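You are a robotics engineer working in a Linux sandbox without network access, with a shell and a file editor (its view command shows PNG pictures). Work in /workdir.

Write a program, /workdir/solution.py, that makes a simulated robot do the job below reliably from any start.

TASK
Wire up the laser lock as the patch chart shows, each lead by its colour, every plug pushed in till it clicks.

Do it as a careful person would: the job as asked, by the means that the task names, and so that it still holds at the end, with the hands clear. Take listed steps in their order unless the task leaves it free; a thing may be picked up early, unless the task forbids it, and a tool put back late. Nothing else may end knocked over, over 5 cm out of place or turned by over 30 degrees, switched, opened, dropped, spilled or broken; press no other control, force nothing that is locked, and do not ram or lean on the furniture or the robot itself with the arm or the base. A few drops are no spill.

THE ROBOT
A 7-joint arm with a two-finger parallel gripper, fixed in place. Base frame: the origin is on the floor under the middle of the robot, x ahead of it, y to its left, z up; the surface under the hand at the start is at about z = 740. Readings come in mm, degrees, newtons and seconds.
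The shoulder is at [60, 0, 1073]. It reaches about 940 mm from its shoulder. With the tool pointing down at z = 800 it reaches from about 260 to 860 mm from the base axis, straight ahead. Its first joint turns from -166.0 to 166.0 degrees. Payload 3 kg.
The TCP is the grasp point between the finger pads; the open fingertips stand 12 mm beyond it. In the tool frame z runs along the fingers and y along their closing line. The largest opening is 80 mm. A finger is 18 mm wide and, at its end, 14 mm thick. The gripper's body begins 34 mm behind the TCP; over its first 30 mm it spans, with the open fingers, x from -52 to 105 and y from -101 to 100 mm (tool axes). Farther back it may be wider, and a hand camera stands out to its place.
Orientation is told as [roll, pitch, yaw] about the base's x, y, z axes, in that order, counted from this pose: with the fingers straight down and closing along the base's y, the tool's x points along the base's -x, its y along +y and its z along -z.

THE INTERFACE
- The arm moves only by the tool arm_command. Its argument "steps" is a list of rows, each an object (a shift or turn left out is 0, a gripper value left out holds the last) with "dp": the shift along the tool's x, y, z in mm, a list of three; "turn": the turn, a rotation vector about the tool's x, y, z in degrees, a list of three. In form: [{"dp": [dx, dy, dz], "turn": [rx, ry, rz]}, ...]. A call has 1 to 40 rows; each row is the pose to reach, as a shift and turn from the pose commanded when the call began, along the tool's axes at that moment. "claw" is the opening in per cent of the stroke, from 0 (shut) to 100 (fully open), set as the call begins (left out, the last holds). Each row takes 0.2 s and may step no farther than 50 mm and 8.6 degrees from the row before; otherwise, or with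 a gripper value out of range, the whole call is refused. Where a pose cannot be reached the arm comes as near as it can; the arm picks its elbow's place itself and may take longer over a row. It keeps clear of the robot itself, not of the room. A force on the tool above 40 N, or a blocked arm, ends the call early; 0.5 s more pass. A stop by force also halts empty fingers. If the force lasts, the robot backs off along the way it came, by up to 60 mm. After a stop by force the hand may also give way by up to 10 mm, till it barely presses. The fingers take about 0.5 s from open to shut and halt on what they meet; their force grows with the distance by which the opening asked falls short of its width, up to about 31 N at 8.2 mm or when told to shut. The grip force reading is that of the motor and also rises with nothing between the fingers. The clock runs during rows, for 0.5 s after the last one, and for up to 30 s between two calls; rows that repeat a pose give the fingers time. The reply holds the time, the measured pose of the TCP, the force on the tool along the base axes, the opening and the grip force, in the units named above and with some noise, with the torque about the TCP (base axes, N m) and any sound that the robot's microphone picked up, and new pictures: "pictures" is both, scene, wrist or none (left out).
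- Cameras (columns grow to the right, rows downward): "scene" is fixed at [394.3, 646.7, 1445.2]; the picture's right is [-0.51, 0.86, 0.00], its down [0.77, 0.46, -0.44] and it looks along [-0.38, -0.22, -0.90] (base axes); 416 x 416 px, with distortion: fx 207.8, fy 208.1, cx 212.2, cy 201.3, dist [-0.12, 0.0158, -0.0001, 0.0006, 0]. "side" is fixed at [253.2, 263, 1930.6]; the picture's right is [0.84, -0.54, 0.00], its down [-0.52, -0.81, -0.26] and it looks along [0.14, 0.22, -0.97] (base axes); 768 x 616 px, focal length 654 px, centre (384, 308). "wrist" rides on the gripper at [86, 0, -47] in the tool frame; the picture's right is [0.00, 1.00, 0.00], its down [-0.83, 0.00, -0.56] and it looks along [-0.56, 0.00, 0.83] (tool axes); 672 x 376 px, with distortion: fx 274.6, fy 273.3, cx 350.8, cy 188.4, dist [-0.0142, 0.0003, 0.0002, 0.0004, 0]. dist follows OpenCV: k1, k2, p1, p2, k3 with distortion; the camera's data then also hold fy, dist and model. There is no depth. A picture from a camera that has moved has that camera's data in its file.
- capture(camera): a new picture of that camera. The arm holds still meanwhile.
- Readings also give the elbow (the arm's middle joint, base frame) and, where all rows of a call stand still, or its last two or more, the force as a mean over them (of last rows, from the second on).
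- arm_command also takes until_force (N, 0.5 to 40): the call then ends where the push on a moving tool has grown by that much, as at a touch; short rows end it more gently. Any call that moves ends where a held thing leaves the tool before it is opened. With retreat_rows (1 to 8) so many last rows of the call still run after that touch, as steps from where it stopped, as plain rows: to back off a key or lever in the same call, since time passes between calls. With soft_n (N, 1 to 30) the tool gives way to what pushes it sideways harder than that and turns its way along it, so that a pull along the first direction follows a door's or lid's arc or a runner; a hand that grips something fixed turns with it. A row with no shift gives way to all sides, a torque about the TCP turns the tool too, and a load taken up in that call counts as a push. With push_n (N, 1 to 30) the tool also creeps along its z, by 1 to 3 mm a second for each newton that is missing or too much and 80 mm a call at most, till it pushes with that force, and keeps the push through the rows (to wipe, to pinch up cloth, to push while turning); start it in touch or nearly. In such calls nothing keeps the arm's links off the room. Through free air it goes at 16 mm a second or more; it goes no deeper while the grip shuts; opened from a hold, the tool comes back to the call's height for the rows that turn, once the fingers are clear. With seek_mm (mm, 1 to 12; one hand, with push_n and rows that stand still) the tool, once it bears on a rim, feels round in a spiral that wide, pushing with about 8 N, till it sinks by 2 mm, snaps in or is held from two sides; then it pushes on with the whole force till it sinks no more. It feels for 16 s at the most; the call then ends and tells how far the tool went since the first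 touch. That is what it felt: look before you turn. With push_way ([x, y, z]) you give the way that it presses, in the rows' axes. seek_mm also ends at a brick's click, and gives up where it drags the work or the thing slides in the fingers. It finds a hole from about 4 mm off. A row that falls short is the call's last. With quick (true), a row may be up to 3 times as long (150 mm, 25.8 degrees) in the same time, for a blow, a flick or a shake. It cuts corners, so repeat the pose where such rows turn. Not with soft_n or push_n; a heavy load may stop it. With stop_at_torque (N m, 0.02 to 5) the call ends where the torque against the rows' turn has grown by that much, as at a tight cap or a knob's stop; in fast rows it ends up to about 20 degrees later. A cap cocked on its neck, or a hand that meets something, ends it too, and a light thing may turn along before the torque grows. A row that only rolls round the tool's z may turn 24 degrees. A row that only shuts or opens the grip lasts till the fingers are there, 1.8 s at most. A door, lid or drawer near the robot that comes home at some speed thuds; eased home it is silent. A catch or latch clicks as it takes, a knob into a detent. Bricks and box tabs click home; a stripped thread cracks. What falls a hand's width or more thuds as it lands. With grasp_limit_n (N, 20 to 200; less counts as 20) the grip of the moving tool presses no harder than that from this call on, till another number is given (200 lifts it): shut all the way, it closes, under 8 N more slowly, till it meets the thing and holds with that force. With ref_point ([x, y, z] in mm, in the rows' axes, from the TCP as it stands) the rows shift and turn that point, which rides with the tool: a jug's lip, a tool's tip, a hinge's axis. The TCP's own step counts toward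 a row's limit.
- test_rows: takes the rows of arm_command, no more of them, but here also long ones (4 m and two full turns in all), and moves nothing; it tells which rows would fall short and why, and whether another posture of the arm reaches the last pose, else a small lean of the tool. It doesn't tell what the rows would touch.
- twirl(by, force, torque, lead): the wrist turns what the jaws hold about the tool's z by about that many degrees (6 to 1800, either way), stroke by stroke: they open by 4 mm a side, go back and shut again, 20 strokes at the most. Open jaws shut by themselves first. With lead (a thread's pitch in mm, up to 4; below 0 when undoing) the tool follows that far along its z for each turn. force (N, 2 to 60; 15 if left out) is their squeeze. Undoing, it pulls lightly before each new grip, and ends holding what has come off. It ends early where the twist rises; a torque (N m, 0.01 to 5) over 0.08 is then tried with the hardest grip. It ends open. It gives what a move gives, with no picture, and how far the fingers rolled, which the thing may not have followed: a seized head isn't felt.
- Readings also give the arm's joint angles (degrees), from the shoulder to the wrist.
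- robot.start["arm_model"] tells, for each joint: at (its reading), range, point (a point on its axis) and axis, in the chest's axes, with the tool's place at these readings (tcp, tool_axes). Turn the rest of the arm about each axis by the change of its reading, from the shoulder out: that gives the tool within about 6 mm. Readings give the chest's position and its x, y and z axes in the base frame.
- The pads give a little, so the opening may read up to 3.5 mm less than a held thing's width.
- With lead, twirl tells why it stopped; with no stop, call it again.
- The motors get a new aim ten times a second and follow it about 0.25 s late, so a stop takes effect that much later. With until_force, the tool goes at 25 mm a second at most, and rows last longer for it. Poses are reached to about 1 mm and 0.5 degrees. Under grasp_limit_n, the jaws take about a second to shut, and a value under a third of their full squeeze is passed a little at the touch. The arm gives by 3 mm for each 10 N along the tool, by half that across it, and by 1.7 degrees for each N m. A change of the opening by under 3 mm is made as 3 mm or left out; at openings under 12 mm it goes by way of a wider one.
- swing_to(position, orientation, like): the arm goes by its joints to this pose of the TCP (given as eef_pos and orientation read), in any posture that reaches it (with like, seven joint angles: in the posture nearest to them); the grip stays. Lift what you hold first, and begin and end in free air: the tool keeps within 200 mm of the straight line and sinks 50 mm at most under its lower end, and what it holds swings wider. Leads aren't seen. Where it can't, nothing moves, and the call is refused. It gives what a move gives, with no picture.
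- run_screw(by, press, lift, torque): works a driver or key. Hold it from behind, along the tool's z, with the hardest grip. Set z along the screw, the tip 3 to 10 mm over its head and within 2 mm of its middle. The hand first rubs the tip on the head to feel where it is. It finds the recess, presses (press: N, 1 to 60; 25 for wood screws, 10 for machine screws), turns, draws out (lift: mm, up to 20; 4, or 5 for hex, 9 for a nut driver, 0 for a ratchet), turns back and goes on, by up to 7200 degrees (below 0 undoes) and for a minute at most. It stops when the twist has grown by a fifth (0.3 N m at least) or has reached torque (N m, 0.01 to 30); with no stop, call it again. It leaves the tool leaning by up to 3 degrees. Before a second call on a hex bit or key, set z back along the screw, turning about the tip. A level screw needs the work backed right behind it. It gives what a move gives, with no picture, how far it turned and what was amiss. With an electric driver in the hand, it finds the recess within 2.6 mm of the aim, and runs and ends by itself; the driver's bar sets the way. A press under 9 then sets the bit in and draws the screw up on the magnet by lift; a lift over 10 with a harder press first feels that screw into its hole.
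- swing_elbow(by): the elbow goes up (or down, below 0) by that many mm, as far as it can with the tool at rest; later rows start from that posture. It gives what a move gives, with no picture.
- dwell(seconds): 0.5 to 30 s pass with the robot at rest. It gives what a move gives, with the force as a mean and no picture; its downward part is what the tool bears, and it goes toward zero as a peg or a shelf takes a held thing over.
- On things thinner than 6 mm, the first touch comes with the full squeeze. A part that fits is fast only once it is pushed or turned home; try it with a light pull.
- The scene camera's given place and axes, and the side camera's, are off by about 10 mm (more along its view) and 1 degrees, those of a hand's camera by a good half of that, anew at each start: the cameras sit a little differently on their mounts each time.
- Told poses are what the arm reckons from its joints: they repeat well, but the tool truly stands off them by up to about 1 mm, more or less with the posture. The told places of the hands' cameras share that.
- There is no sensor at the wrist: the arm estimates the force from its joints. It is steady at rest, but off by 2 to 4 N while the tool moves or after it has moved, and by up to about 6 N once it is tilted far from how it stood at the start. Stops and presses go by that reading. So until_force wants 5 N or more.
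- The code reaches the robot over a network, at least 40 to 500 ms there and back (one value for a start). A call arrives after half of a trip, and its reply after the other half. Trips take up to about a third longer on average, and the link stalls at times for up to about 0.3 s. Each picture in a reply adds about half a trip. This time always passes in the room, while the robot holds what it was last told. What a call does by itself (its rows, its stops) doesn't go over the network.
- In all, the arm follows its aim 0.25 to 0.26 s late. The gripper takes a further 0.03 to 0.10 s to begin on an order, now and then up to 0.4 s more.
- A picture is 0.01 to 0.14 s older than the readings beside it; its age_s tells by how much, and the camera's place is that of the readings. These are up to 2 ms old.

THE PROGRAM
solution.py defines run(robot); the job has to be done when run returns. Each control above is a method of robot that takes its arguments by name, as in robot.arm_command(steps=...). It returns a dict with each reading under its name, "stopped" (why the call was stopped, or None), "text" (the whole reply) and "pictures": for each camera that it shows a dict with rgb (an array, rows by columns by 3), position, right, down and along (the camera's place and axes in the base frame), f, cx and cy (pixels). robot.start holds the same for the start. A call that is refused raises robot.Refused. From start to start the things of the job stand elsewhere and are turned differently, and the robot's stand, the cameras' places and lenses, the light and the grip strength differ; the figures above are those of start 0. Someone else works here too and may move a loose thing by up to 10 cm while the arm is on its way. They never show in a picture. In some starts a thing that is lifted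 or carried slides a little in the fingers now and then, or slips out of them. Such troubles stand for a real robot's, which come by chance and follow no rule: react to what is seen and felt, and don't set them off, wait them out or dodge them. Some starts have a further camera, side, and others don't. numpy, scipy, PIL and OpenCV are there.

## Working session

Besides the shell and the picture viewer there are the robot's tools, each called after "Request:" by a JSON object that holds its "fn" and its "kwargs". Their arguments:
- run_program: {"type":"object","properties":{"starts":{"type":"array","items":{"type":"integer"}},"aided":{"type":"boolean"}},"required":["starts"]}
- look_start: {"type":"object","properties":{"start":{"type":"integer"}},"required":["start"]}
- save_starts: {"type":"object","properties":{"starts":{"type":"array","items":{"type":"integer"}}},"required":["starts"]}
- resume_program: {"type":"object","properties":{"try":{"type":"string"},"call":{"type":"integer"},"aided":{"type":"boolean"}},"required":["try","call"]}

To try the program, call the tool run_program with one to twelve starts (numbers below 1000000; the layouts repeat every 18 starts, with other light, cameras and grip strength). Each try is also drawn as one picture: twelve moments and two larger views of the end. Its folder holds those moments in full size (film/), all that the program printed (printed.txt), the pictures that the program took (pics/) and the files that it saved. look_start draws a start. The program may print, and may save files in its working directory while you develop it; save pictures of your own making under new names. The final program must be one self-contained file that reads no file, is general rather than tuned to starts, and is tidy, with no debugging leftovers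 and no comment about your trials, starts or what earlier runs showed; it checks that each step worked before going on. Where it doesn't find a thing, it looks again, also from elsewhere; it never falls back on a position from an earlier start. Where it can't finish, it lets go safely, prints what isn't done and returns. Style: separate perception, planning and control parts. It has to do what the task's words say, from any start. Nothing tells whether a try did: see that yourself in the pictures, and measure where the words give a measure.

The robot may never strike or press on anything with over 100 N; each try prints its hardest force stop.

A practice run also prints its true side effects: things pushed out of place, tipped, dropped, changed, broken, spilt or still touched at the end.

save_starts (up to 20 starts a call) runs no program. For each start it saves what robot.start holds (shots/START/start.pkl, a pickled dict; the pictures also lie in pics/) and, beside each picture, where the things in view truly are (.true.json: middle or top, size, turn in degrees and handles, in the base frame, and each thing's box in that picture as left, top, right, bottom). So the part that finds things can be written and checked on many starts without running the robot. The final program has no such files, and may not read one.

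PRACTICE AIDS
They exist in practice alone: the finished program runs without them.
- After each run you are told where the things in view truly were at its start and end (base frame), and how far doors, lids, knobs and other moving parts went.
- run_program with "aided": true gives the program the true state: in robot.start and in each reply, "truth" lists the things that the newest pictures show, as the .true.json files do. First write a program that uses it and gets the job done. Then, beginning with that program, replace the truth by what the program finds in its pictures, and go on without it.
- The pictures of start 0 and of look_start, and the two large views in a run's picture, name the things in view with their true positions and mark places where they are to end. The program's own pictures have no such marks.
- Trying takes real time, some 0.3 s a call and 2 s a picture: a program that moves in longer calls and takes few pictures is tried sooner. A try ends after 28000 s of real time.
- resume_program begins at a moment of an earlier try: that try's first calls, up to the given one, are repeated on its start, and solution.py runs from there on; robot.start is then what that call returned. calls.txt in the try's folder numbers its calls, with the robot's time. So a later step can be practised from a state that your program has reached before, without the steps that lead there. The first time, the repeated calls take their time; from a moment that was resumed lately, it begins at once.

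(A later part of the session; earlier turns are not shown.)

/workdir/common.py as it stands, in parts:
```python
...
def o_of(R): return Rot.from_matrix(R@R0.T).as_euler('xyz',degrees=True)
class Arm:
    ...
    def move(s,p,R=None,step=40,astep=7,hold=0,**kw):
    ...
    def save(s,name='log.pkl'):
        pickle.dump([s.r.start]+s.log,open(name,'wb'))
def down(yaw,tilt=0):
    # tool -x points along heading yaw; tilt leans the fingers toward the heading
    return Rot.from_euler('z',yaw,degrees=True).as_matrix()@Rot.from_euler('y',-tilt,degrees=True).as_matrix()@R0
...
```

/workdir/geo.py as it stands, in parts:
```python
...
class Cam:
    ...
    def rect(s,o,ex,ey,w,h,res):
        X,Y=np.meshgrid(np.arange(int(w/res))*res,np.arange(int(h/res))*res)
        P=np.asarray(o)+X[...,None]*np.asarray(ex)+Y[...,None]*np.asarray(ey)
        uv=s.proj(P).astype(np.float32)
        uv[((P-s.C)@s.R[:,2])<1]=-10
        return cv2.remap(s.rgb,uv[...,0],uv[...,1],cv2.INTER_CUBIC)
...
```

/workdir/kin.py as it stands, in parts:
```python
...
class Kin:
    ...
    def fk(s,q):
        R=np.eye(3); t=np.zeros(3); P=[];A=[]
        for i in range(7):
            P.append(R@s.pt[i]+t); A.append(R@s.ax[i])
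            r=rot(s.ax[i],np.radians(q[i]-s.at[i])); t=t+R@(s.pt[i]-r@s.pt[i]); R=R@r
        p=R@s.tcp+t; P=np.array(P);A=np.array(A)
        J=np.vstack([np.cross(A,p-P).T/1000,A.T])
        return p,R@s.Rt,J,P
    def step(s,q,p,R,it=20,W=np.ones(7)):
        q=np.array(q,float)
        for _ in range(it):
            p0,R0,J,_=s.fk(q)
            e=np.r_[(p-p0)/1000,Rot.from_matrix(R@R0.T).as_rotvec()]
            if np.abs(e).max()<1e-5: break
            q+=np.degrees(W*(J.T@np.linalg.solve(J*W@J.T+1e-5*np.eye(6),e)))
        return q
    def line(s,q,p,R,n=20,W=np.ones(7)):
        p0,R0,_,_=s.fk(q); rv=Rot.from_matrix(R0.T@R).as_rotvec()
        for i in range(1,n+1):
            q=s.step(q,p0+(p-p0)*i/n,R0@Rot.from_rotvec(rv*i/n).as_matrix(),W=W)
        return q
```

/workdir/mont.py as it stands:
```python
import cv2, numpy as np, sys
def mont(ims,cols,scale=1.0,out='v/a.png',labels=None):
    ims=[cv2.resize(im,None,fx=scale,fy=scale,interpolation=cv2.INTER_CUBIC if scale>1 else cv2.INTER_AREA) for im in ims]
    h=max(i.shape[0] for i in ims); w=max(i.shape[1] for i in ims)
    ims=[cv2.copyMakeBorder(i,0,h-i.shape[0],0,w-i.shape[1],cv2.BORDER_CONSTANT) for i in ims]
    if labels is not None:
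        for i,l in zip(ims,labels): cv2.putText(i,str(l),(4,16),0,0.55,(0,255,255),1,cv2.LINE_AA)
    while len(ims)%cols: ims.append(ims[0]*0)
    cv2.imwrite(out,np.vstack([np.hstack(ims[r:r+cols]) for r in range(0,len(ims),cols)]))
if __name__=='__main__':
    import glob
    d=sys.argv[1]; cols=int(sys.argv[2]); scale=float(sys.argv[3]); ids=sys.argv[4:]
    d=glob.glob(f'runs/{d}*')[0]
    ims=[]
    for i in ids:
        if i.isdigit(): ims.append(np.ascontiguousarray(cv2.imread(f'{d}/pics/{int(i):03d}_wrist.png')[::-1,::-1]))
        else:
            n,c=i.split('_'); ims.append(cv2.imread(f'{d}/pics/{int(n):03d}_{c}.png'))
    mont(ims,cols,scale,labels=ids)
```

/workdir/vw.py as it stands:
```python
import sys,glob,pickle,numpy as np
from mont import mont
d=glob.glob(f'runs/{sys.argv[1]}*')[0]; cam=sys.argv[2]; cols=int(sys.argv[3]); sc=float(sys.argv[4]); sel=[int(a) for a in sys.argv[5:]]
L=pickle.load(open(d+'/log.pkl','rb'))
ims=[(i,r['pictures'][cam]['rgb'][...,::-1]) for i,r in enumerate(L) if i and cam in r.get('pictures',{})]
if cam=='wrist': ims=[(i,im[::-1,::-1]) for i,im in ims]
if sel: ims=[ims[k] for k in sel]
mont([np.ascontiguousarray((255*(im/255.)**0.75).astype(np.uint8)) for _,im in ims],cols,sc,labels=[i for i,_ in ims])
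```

View /workdir/v/a.png

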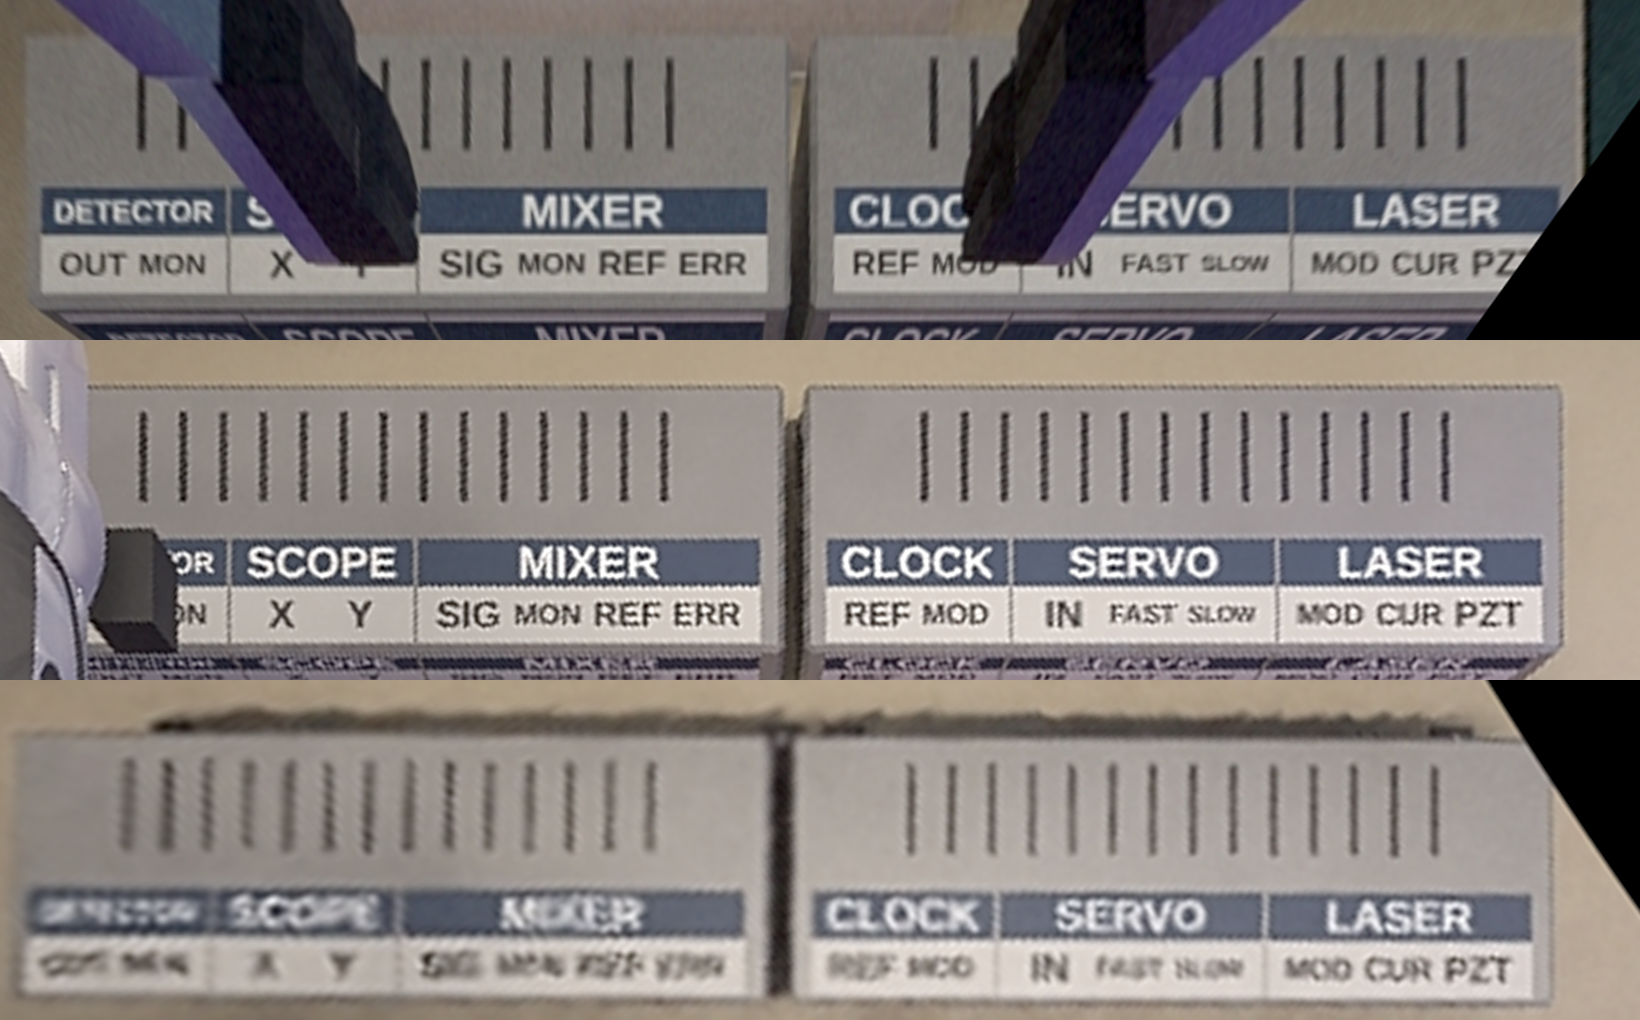

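```bash
cd /workdir; cat > t6.py <<'EOF'
from geo import *
from mont import mont
import time
from scipy import fft
SU=np.array([0,40,93,133,186,226,266,306,390,430,483,523,563,616,656,696.])
def template(res):
    W,H=820,180; im=np.zeros((H,W),np.float32); m=np.zeros((H,W),np.float32)
    def box(a,u0,u1,v0,v1,val): a[int(v0+24):int(v1+24),int(u0+62):int(u1+62)]=val
    box(m,-33,729,2,131,1)
    box(im,343,353,0,133,-0.8)
    for o in (0,390):
        box(im,o-26,o+332,6,34,0.25); box(im,o-26,o+332,34,57,-0.55)
        for k in range(14): box(im,o+21+20*k,o+25+20*k,76,120,-0.8)
    for u in SU: box(im,u-15,u+15,15,26,-0.1)
    for u,w in ((20,78),(113,72),(246,68),(410,74),(523,74),(656,70)): box(im,u-w/2,u+w/2,38,53,-0.1)
    return im,m
def find(cam,ztop=845,res=4.):
    N=560; o=np.array([-res*N/2+200,-res*N/2,ztop])
    cam2=cam; im=cam.rect(o,[1,0,0],[0,1,0],N*res,N*res,res/2).astype(np.float32)
    valid=cv2.resize((im.sum(2)>0).astype(np.float32),(N,N),interpolation=cv2.INTER_AREA)>0.99
    g=np.log(cv2.resize(im[...,:2].mean(2),(N,N),interpolation=cv2.INTER_AREA)+12)
    v=valid.astype(np.float32)
    g=(g-cv2.GaussianBlur(g*v,(0,0),4)/(cv2.GaussianBlur(v,(0,0),4)+1e-6))*v
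    g/=np.sqrt(cv2.GaussianBlur(g*g,(0,0),8)+0.05**2)
    t,m=template(res); t=cv2.GaussianBlur(t,(0,0),2.5); t=(t-cv2.GaussianBlur(t*m,(0,0),16)/(cv2.GaussianBlur(m,(0,0),16)+1e-6))*m
    t/=np.sqrt((t**2).sum()/m.sum())
    G=fft.rfft2(g); best=[]
    for yaw in np.arange(0,360,1.5):
        a=np.radians(yaw); n=np.array([np.cos(a),np.sin(a)]); e=np.array([n[1],-n[0]])
        M=np.array([[e[0]*res,e[1]*res,0],[n[0]*res,n[1]*res,0]]); M[:,2]=np.array([410,90])-M[:,:2]@[110,110]
        k=cv2.warpAffine(t,M,(221,221),flags=cv2.INTER_LINEAR|cv2.WARP_INVERSE_MAP)
        s=fft.irfft2(G*np.conj(fft.rfft2(k,(N,N))),(N,N))/(m.sum()/res**2)
        y,x=np.unravel_index(s.argmax(),s.shape)
        c=o[:2]+(np.array([x,y])+110)%N*res+res/4
        best.append((s.max(),yaw,c-348*e-66*n))
    best.sort(key=lambda b:-b[0])
    other=[b for b in best if abs((b[1]-best[0][1]+180)%360-180)>10][0]
    return best[0],other[0]
if __name__=='__main__':
  ims=[];F={}
  for i in range(18):
    s=pickle.load(open(f'shots/{i}/start.pkl','rb')); t=time.time()
    out=[find(Cam(s['pictures'][c])) for c in ('scene','side')]
    print(i,[(round(b[0],2),round(o,2),b[1],b[2]) for b,o in out],round(time.time()-t,1))
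    sc,yaw,p=out[1][0]; a=np.radians(yaw); n=np.array([np.cos(a),np.sin(a),0]); e=np.array([n[1],-n[0],0]); F[i]=(yaw,p)
    im=Cam(s['pictures']['side']).rect(np.r_[p,744]-260*e+40*n,e,-n,1200,360,1.6)[...,::-1].copy()
    im=(255*(im/255.)**0.75).astype(np.uint8)
    for d in (0,110): cv2.line(im,(0,int((40+d)/1.6)),(750,int((40+d)/1.6)),(255,255,0),1)
    for u in SU: cv2.circle(im,(int((u+260)/1.6),25),2,(0,0,255),-1)
    b=-np.r_[p-[60,0],0]; print('   shoulder in panel frame',np.round([b@e,-b@n]))
    ims.append(im)
  mont(ims,3,labels=range(18)); pickle.dump(F,open('frames.pkl','wb'))
EOF
python3 t6.py | sed 's/np.float64//g; s/np.float32//g; s/array//g'
```

```text
0 [((0.71), (0.42), (90.0), ([-55., 599.])), ((0.73), (0.35), (90.0), ([-51., 603.]))] 1.3
   shoulder in panel frame [111. 603.]
1 [((0.53), (0.29), (88.5), ([-104.61,  616.13])), ((0.55), (0.29), (90.0), ([-103.,  607.]))] 1.2
   shoulder in panel frame [163. 607.]
2 [((0.78), (0.36), (90.0), ([-39., 611.])), ((0.71), (0.42), (90.0), ([-47., 603.]))] 1.3
   shoulder in panel frame [107. 603.]
3 [((0.69), (0.48), (90.0), ([  1., 611.])), ((0.7), (0.57), (90.0), ([  9., 603.]))] 1.2
   shoulder in panel frame [ 51. 603.]
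4 [((0.66), (0.31), (0.0), ([599., 109.])), ((0.68), (0.29), (0.0), ([607.,  77.]))] 1.3
   shoulder in panel frame [ 77. 547.]
5 [((0.47), (0.33), (45.0), ([368.26, 416.4 ])), ((0.68), (0.35), (45.0), ([360.26, 428.4 ]))] 1.2
   shoulder in panel frame [ 91. 515.]
6 [((0.4), (0.29), (90.0), ([-155.,  611.])), ((0.56), (0.3), (90.0), ([-135.,  591.]))] 1.3
   shoulder in panel frame [195. 591.]
7 [((0.74), (0.35), (90.0), ([-147.,  619.])), ((0.74), (0.41), (90.0), ([-139.,  607.]))] 1.2
   shoulder in panel frame [199. 607.]
8 [((0.59), (0.33), (45.0), ([240.26, 692.4 ])), ((0.62), (0.26), (46.5), ([219.14, 704.67]))] 1.3
   shoulder in panel frame [370. 621.]
9 [((0.76), (0.37), (90.0), ([-95., 647.])), ((0.65), (0.35), (90.0), ([-91., 655.]))] 1.2
   shoulder in panel frame [151. 655.]
10 [((0.44), (0.32), (90.0), ([-63., 575.])), ((0.65), (0.48), (90.0), ([-47., 563.]))] 1.3
   shoulder in panel frame [107. 563.]
11 [((0.7), (0.35), (0.0), ([611.,  53.])), ((0.66), (0.51), (0.0), ([591.,  49.]))] 1.2
   shoulder in panel frame [ 49. 531.]
12 [((0.77), (0.4), (90.0), ([-91., 611.])), ((0.68), (0.29), (90.0), ([-123.,  591.]))] 1.2
   shoulder in panel frame [183. 591.]
13 [((0.71), (0.32), (45.0), ([280.26, 500.4 ])), ((0.63), (0.3), (45.0), ([296.26, 484.4 ]))] 1.2
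   shoulder in panel frame [175. 510.]
14 [((0.41), (0.32), (46.5), ([215.14, 700.67])), ((0.62), (0.35), (45.0), ([232.26, 708.4 ]))] 1.3
   shoulder in panel frame [379. 623.]
15 [((0.66), (0.32), (91.5), ([-89.15, 605.91])), ((0.69), (0.32), (90.0), ([-87., 607.]))] 1.2
   shoulder in panel frame [147. 607.]
16 [((0.66), (0.32), (90.0), ([-95., 639.])), ((0.67), (0.3), (90.0), ([-99., 655.]))] 1.2
   shoulder in panel frame [159. 655.]
17 [((0.52), (0.34), (45.0), ([196.26, 684.4 ])), ((0.66), (0.4), (45.0), ([204.26, 716.4 ]))] 1.1
   shoulder in panel frame [405. 609.]
```

View /workdir/v/a.png

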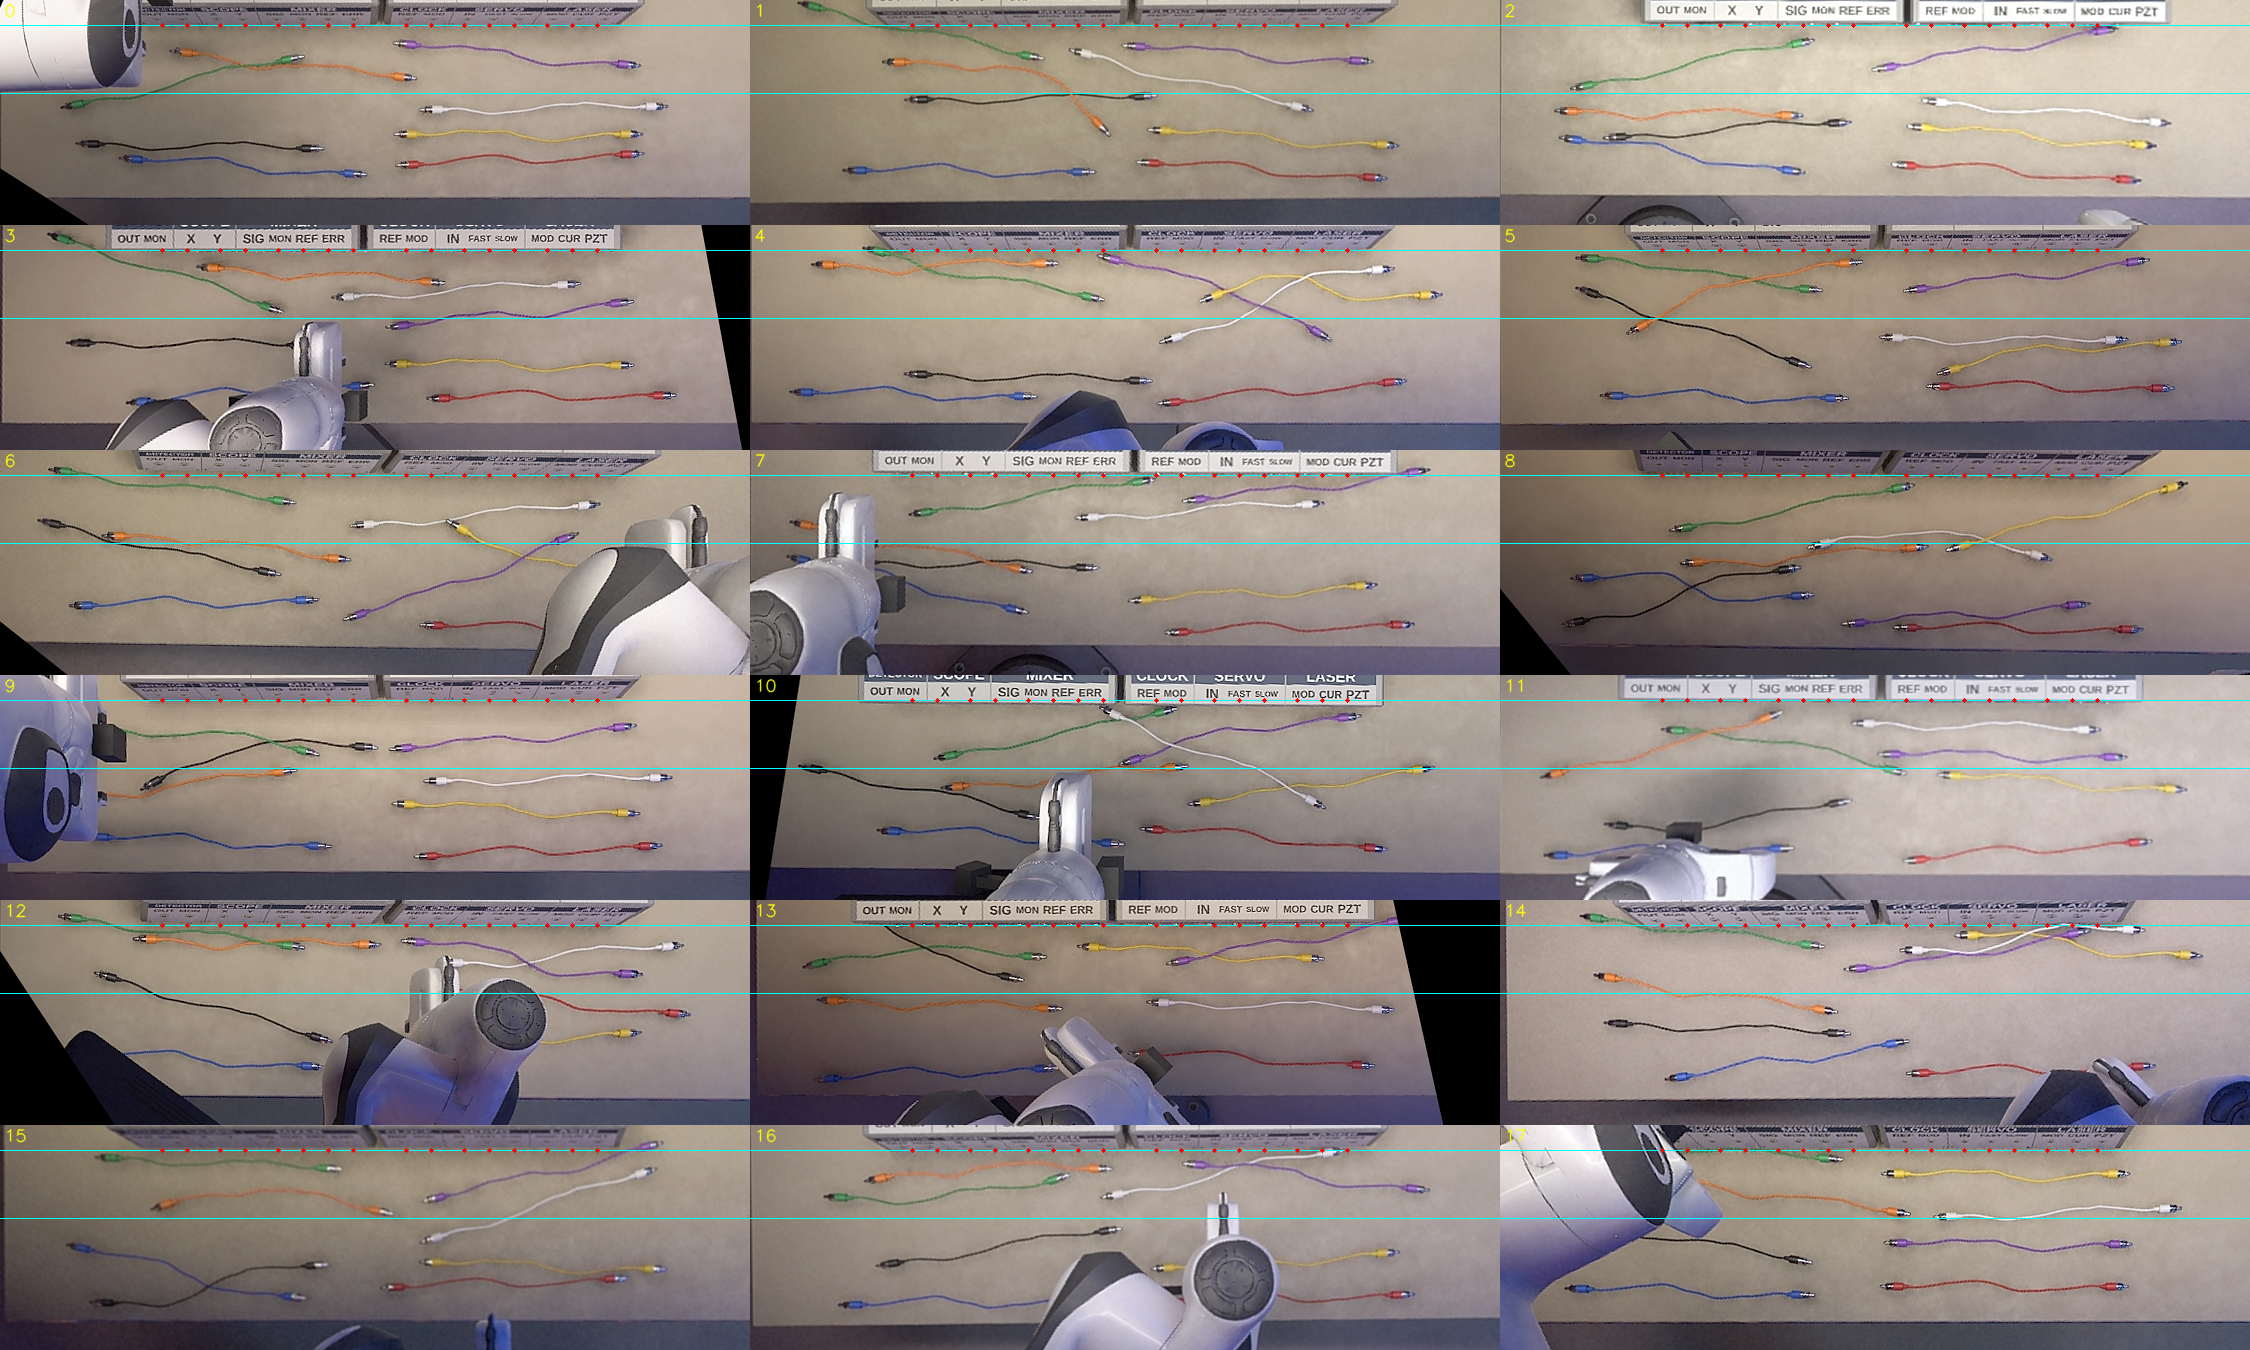

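```bash
cd /workdir
(cat common.py; cat kin.py) > base.py; cat >> base.py <<'EOF'
def hd(a): return np.array([np.cos(np.radians(a)),np.sin(np.radians(a)),0])
def show(tag,r):
    print(tag,r['time_s'],r['eef_pos'],r['contact_force'],r['width'],r.get('heard'),(r['stopped'] or '')[:60],np.round(r['joint angles']).astype(int).tolist())
def posture(k,p,R,q7=None):
    az=np.degrees(np.arctan2(p[1],p[0]-60)); yaw=np.degrees(np.arctan2(-R[1,0],-R[0,0]))
    q=np.array([az,15,0,130,0,35,(az-yaw+45+180)%360-180-45.])
    q=k.line(q,p,R,10)
    for _ in range(40):
        J=k.fk(q)[2]; n=np.linalg.svd(J)[2][-1]
        g=np.array([0,0,q[2]*0.3,0,q[4],0,0]); h=0.3*n[2]**2+n[4]**2
        t=np.clip(-(g@n)/(h+1e-3),-5,5); q=k.step(q+t*n,p,R)
        if abs(t)<0.1: break
    return q
def swing(a,k,p,R):
    p=np.array(p,float); q=posture(k,p,R); t=time.time(); t0=a.last['time_s']
    r=a.r.swing_to(position=p.tolist(),orientation=o_of(R).tolist(),like=q.tolist())
    print('swing dq',np.round(np.abs(q-a.last['joint angles']).max()),'sim',round(r['time_s']-t0,1),'wall',round(time.time()-t,1),'qerr',np.round(np.array(r['joint angles'])-q,1),np.round(r['eef_pos']-p,1))
    a.last=r; a.p=p; a.R=R; a.log.append(r); return r
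EOF
cat base.py > solution.py; cat >> solution.py <<'EOF'
T=25; Z=755.6
def cap(a,*cams):
    for c in cams: a.log.append(a.r.capture(camera=c))
def run(robot):
    a=Arm(robot); k=Kin(robot.start)
    for x in (50,550):
        swing(a,k,[x,470,970],down(90,-30)); cap(a,'wrist')
    # rake the purple plug
    swing(a,k,[349,540,860],down(90,28))
    a.move([349,579.5,800],claw=0,pictures='wrist')
    show('rake0',a.move([349,579.5,759],step=4,until_force=6,pictures='wrist'))
    a.move(a.p+[0,-20,50])
    # rake the orange plug at the right
    a.move([335,552,800],down(90,25),pictures='wrist')
    show('rake1',a.move([335,552,757.5],step=8,hold=1,pictures='wrist'))
    show('rake2',a.move([335,510,757.5],step=8,pictures='wrist'))
    show('rake3',a.move([335,470,757.5],step=8,pictures='wrist'))
    a.move(a.p+[0,5,60])
    swing(a,k,[350,470,900],down(90,-30)); cap(a,'wrist')
    # lift and lay the red lead
    g=np.array([346,382,Z])-8.5*hd(184)
    swing(a,k,g+[0,0,70],down(184,T))
    a.move(g+[0,0,15],claw=35); a.move(g,step=5); show('grip',a.move(g,claw=0,hold=2))
    a.move([480,400,1020],down(150,0),step=25,pictures='scene')
    a.move([250,400,1020],down(110,0),step=25,pictures='scene'); cap(a,'side')
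    a.move([-20,440,1020],down(90,0),step=25,pictures='scene'); cap(a,'side')
    a.move([137,530,840],down(90,15),step=20,pictures='scene')
    pre=np.array([137.1,604.6-38.5,779.5+Z-746.2])
    show('pre',a.move(pre+[0,0,25],down(90,T)))
    for off in ((0,0),(1.5,0),(0,1.5),(0,-1.5),(2.5,0),(0,2.5),(0,-2.5)):
        o=np.array([off[0],0,off[1]])
        a.move(pre+o,down(90,T),hold=1)
        r=a.move(pre+o+[0,22,0],step=1.5,until_force=6); show(f'touch{off}',r)
        r=a.move(pre+o+[0,23,0],step=1,until_force=20); show('push',r)
        r=a.move(pre+o+[0,12,0],step=1,until_force=25); show('pull',r)
        print(r['text'].split('chest axes')[1][50:])
        r=a.move(pre+o,step=2); show('out',r)
    a.move(pre+[0,22,0],step=1.5,until_force=22)
    a.move(a.p,claw=28,hold=2); a.move(a.p+[0,-10,60])
    swing(a,k,[50,470,970],down(90,-30)); cap(a,'wrist')
    swing(a,k,[550,470,970],down(90,-30)); cap(a,'wrist')
    a.save()
EOF
```

```text
(no output)
```

Request:
{"fn": "run_program", "kwargs": {"starts": [0]}}

```text
start 0: the program ran to its end; ended at 147 s after 68 calls; force stops 0; side effects: none; picture: runs/006_start0/film.png
truly, at the start (base frame, mm): red coaxial lead middle [522.0, 391.0, 743.0]; red plug middle [346.0, 382.0, 746.0], turned -86.0 degrees; red plug middle [698.0, 399.0, 746.0], turned 92.0 degrees; yellow coaxial lead middle [520.0, 430.0, 743.0]; yellow plug middle [344.0, 431.0, 746.0], turned 90.0 degrees; yellow plug middle [696.0, 431.0, 746.0], turned -89.0 degrees; green coaxial lead middle [-16.0, 516.0, 744.0]; green plug middle [-188.0, 478.0, 746.0], turned -78.0 degrees; green plug middle [157.0, 551.0, 746.0], turned 103.0 degrees; white coaxial lead middle [561.0, 474.0, 743.0]; white plug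 middle [384.0, 470.0, 746.0], turned -89.0 degrees; white plug middle [737.0, 475.0, 746.0], turned 90.0 degrees; blue coaxial lead middle [81.0, 381.0, 743.0]; blue plug middle [-95.0, 392.0, 746.0], turned -93.0 degrees; blue plug middle [257.0, 368.0, 746.0], turned 85.0 degrees; purple coaxial lead middle [518.0, 558.0, 743.0]
truly, at the end (base frame, mm): red coaxial lead middle [197.0, 434.0, 749.0]; red plug middle [128.0, 575.0, 748.0], turned 163.0 degrees; red plug middle [347.0, 378.0, 747.0], turned 97.0 degrees; yellow coaxial lead middle [521.0, 432.0, 743.0]; yellow plug middle [344.0, 433.0, 747.0], turned 87.0 degrees; yellow plug middle [697.0, 432.0, 747.0], turned -92.0 degrees; green coaxial lead middle [-17.0, 517.0, 744.0]; green plug middle [155.0, 557.0, 747.0], turned 105.0 degrees; white coaxial lead middle [561.0, 474.0, 743.0]; white plug middle [384.0, 470.0, 746.0], turned -89.0 degrees; white plug middle [737.0, 475.0, 746.0], turned 90.0 degrees; blue coaxial lead middle [81.0, 381.0, 743.0]; blue plug middle [-95.0, 393.0, 747.0], turned -36.0 degrees; blue plug middle [257.0, 369.0, 747.0], turned 78.0 degrees; purple coaxial lead middle [518.0, 559.0, 743.0]; purple plug middle [342.0, 574.0, 747.0], turned 51.0 degrees
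, 34, -1, 129, -47, -10, 32]
push 84.8 [137.4, 582.5, 789.5] [-2.0, -20.9, -1.7] 12.2 snap  [73, 35, 1, 127, -46, -8, 31]
pull 88.0 [137.4, 582.1, 789.9] [-1.8, 7.0, -7.0] 12.2 None  [75, 35, -1, 128, -46, -10, 32]
003, 1.0]]
out 90.2 [137.4, 567.1, 791.9] [0.1, -1.2, 1.5] 11.9 pop  [77, 33, -4, 131, -46, -12, 32]
touch(0, -1.5) 93.7 [138.4, 573.0, 788.3] [0.5, -0.9, 1.8] 11.9 None stopped in row 7: the force on the tool changed by as much a [77, 34, -3, 129, -46, -12, 32]
push 96.3 [136.8, 573.5, 791.1] [-0.7, -1.9, 3.6] 11.9 None stopped in row 9: the force on the tool changed by as much a [76, 34, -2, 129, -46, -11, 31]
pull 98.3 [137.2, 576.9, 788.5] [-0.5, -10.0, 9.3] 12.2 None  [78, 35, -4, 129, -45, -12, 32]
1, -0.0003, 1.0]]
out 100.3 [136.8, 566.8, 785.3] [0.6, -0.1, 1.1] 12.2 None  [79, 34, -5, 130, -45, -13, 31]
touch(2.5, 0) 103.9 [139.4, 573.4, 787.2] [0.6, 0.3, 1.5] 12.2 None stopped in row 8: the force on the tool changed by as much a [76, 34, -2, 129, -46, -10, 31]
push 106.4 [140.1, 573.5, 787.6] [0.1, -1.5, 1.1] 12.2 None stopped in row 8: the force on the tool changed by as much a [75, 34, -1, 129, -46, -10, 30]
pull 108.2 [137.8, 576.2, 788.4] [-2.0, -7.9, 2.1] 12.2 None  [76, 34, -2, 129, -46, -11, 30]
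1, -0.0002, 1.0]]
out 110.4 [139.3, 566.7, 788.9] [0.4, -0.5, 0.7] 12.2 None  [78, 34, -4, 130, -45, -12, 31]
touch(0, 2.5) 114.5 [137.0, 574.7, 789.7] [0.6, -3.2, -0.6] 12.2 None stopped in row 10: the force on the tool changed by as much  [76, 34, -2, 129, -45, -10, 30]
push 118.3 [137.1, 583.0, 790.1] [0.6, -19.6, -1.9] 12.2 snap  [73, 35, 2, 127, -45, -8, 30]
pull 121.5 [137.3, 582.6, 791.1] [1.5, 7.4, -8.7] 12.2 None  [74, 34, 0, 128, -45, -9, 30]
01, 0.0004, 1.0]]
out 123.7 [137.3, 567.6, 793.2] [0.3, -0.4, 1.2] 11.9 pop  [76, 33, -3, 131, -45, -11, 30]
touch(0, -2.5) 127.3 [137.3, 573.4, 787.6] [0.0, -1.2, 1.3] 11.9 None stopped in row 7: the force on the tool changed by as much a [76, 34, -3, 129, -44, -11, 30]
push 130.3 [137.0, 574.9, 785.9] [-0.1, -2.6, 0.2] 11.9 None stopped in row 11: the force on the tool changed by as much  [74, 34, 0, 129, -44, -10, 30]
pull 131.9 [137.2, 575.1, 785.9] [-1.9, -11.5, 0.3] 11.9 None  [75, 35, -1, 129, -44, -10, 30]
002, 1.0]]
out 134.1 [137.8, 567.2, 788.2] [0.1, -0.4, 1.7] 11.9 None  [76, 34, -3, 131, -44, -12, 30]
swing dq 85.0 sim 3.0 wall 2.3 qerr [-1.9  0.2  1.9 -0.2 -0.4  0.2  0.2] [ 0.3 -0.1 -1. ]
swing dq 52.0 sim 3.2 wall 2.2 qerr [-2.2 -0.4  3.5 -0.1 -2.3  0.1  1. ] [0.5 0.  0. ]
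```

```bash
cd /workdir; head -28 runs/006_start0/printed.txt | sed 's/stopped in row//; s/the force on the tool changed by as much.* \[/STOP [/' | cut -c1-140; python3 vw.py 006 wrist 3 0.9
```

```text
swing dq 91.0 sim 3.0 wall 2.4 qerr [ 0.2 -0.  -0.3 -0.1  0.1  0.  -0.1] [0.2 0.  0.2]
swing dq 52.0 sim 3.8 wall 2.5 qerr [-1.9 -0.2  3.1 -0.3 -1.8  0.5  0.9] [-0.4  0.6 -0.3]
swing dq 91.0 sim 4.3 wall 2.9 qerr [ 0.6 -0.2 -0.4 -0.2  1.5  0.4 -1.4] [0.  0.3 0. ]
rake0 15.7 [349.2, 580.3, 767.4] [1.4, 0.6, 2.1] 0.0 None  11: STOP [39, 46, 23, 118, 0, -4, -38]
rake1 20.6 [334.9, 551.4, 757.8] [0.2, 0.0, 0.4] 0.0 None  [39, 43, 22, 123, 0, -4, -37]
rake2 22.7 [334.4, 509.1, 758.6] [1.8, 1.1, 2.3] 0.0 None  [33, 41, 25, 130, -2, -7, -38]
rake3 24.7 [334.7, 468.7, 758.0] [-0.6, 0.0, 1.3] 0.0 None  [27, 39, 27, 136, -4, -10, -40]
swing dq 79.0 sim 2.9 wall 2.1 qerr [-1.6 -0.2  2.  -0.  -0.8  0.1  0.7] [-0.9  0.6  0.6]
swing dq 122.0 sim 4.4 wall 2.8 qerr [-0.5  0.2  0.5 -0.1 -0.5  0.2  0.4] [ 0.1  0.  -0.4]
grip 37.8 [354.5, 382.5, 755.3] [2.1, 3.0, -0.9] 12.2 None  [27, 34, 20, 125, 8, 42, -145]
pre 53.2 [137.3, 566.8, 814.3] [0.1, -1.4, 2.2] 12.2 None  [69, 30, 4, 132, -49, -7, 32]
touch(0, 0) 57.1 [137.5, 575.2, 788.7] [-0.5, -3.6, 2.7] 12.2 None  9: STOP [75, 34, -1, 128, -48, -10, 33]
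push 61.0 [137.2, 582.4, 788.6] [0.0, -4.3, 2.2] 12.2 snap  14: STOP [73, 35, 1, 127, -47, -9, 32]
pull 62.8 [137.3, 581.3, 788.7] [2.7, 7.5, -3.0] 12.2 None  [74, 35, 0, 127, -47, -9, 32]
01, 0.0003, 1.0]]
out 65.1 [136.4, 566.9, 788.8] [0.4, 0.1, 1.5] 12.2 pop  [76, 34, -3, 130, -47, -11, 33]
touch(1.5, 0) 68.9 [137.6, 574.9, 788.6] [0.0, -3.5, 1.8] 12.2 None  9: STOP [74, 34, 0, 128, -47, -10, 32]
push 73.0 [137.6, 582.5, 788.7] [-2.1, -4.2, 2.4] 12.2 snap  15: STOP [73, 35, 1, 127, -47, -9, 31]
pull 74.8 [137.5, 581.7, 788.4] [-4.7, 7.5, -2.8] 12.2 None  [73, 35, 0, 127, -47, -10, 32]
01, 0.0003, 1.0]]
out 77.0 [140.0, 567.2, 789.3] [1.1, 0.7, 1.9] 12.2 pop  [76, 34, -3, 130, -47, -12, 32]
touch(0, 1.5) 80.8 [137.9, 573.9, 789.5] [-0.1, -3.0, -1.3] 12.2 None  8: STOP [74, 34, -1, 129, -47, -10, 32]
push 84.8 [137.4, 582.5, 789.5] [-2.0, -20.9, -1.7] 12.2 snap  [73, 35, 1, 127, -46, -8, 31]
pull 88.0 [137.4, 582.1, 789.9] [-1.8, 7.0, -7.0] 12.2 None  [75, 35, -1, 128, -46, -10, 32]
003, 1.0]]
out 90.2 [137.4, 567.1, 791.9] [0.1, -1.2, 1.5] 11.9 pop  [77, 33, -4, 131, -46, -12, 32]
touch(0, -1.5) 93.7 [138.4, 573.0, 788.3] [0.5, -0.9, 1.8] 11.9 None  7: STOP [77, 34, -3, 129, -46, -12, 32]
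push 96.3 [136.8, 573.5, 791.1] [-0.7, -1.9, 3.6] 11.9 None  9: STOP [76, 34, -2, 129, -46, -11, 31]
```

View /workdir/v/a.png

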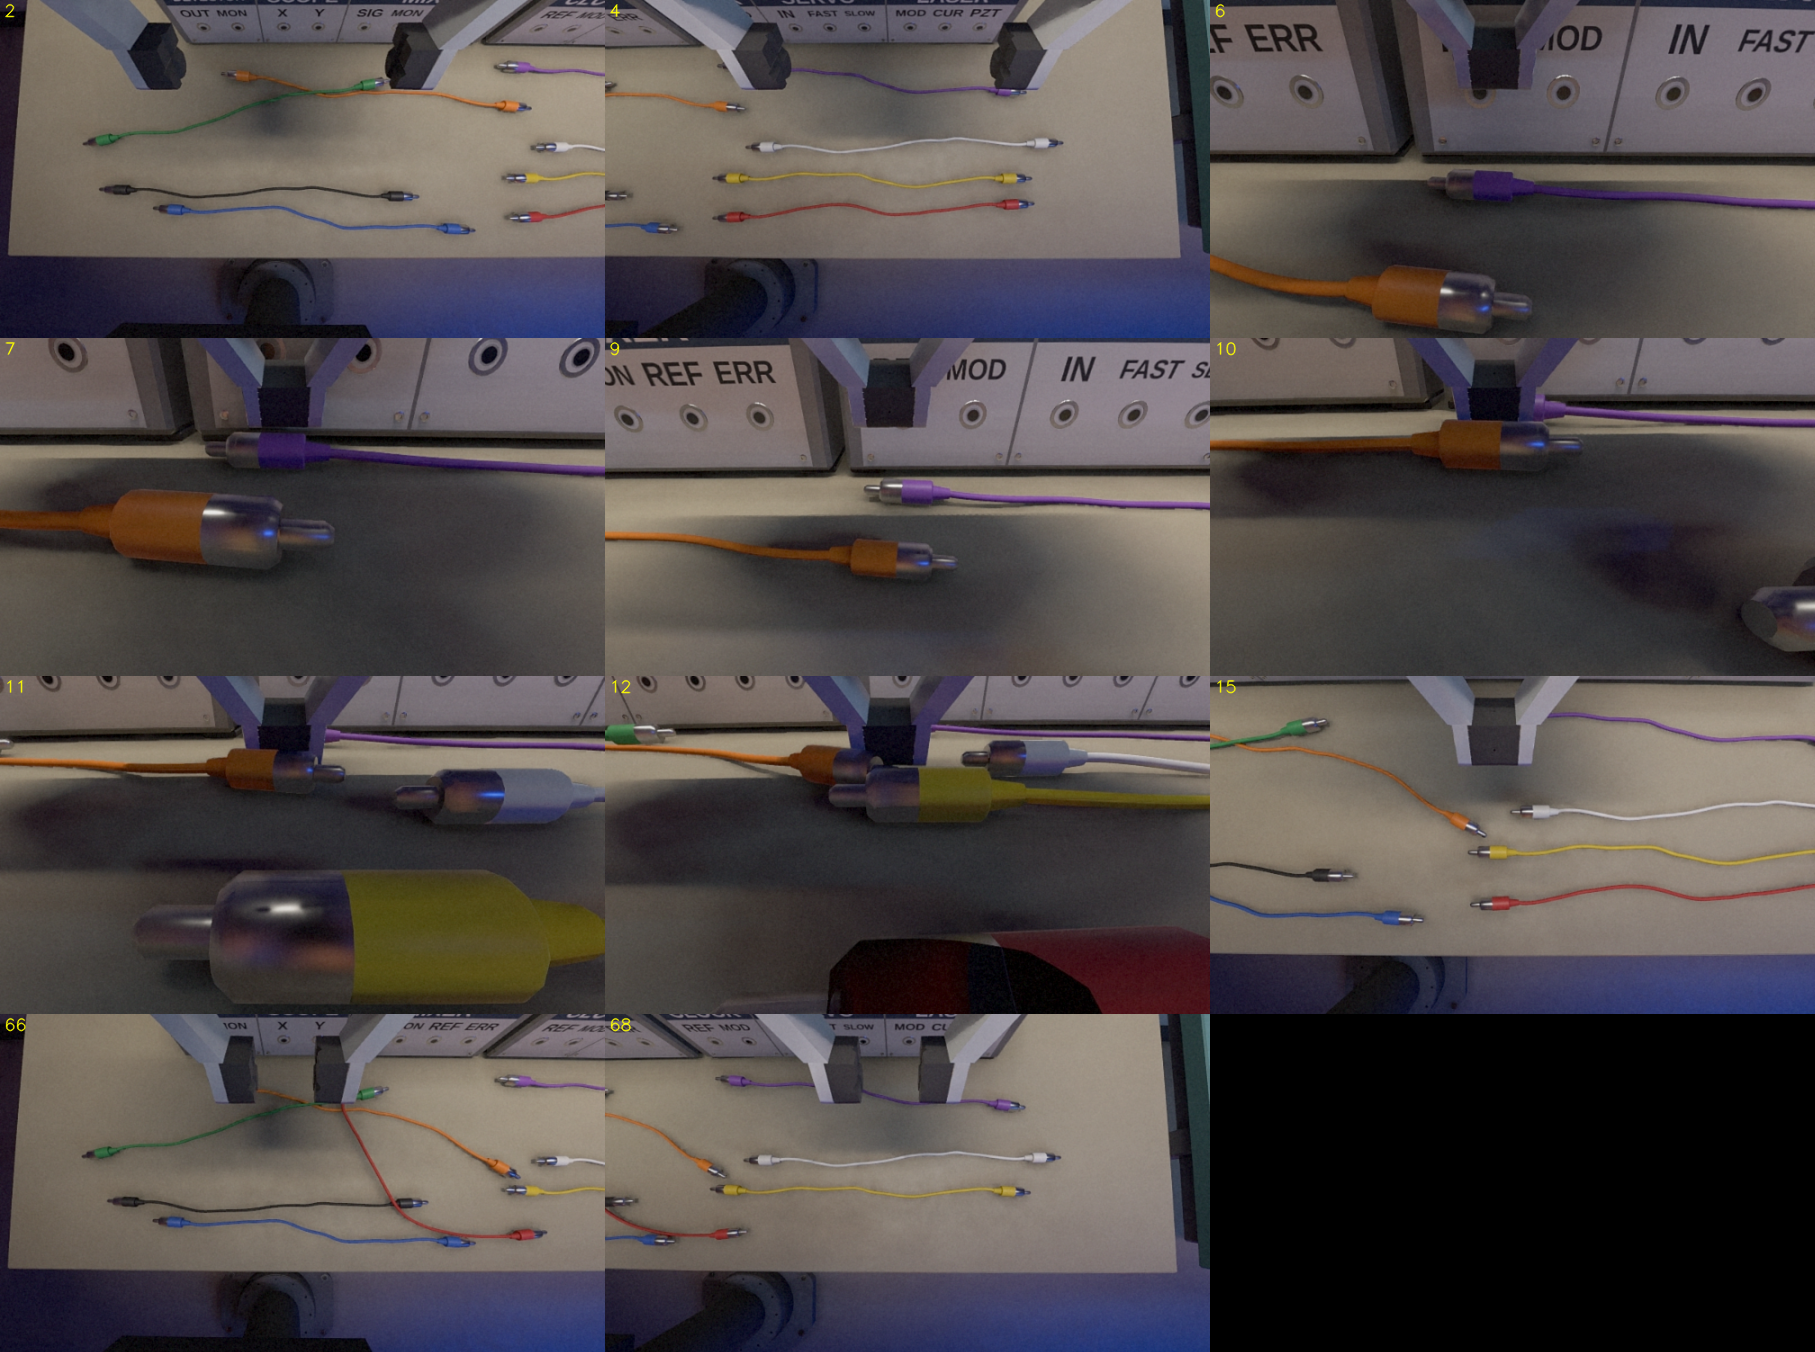

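```bash
cd /workdir; ls -la --time-style=full-iso runs/006_start0 | cut -c25-; python3 -c "
import pickle, numpy as np
from mont import mont
L=pickle.load(open('runs/006_start0/log.pkl','rb'))
ims=[]
for r in L[1:]:
    for c in ('scene',):
        if c in r.get('pictures',{}): ims.append(np.ascontiguousarray((255*(r['pictures'][c]['rgb'][60:400,30:330,::-1]/255.)**0.7).astype(np.uint8)))
mont(ims,4,1.6)
"
```

```text
     4096 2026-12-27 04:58:32.970835633 +0000 .
     4096 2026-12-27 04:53:32.258824642 +0000 ..
     1457 1970-01-01 00:00:00.000000000 +0000 calls.txt
     4096 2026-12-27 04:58:32.958835632 +0000 film
  1079328 1970-01-01 00:00:00.000000000 +0000 film.png
 16031150 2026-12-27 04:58:22.926835266 +0000 log.pkl
     4096 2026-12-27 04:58:22.908977526 +0000 pics
     4696 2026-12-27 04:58:21.800490592 +0000 printed.txt
     6565 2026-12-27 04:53:32.262383310 +0000 solution.py
```

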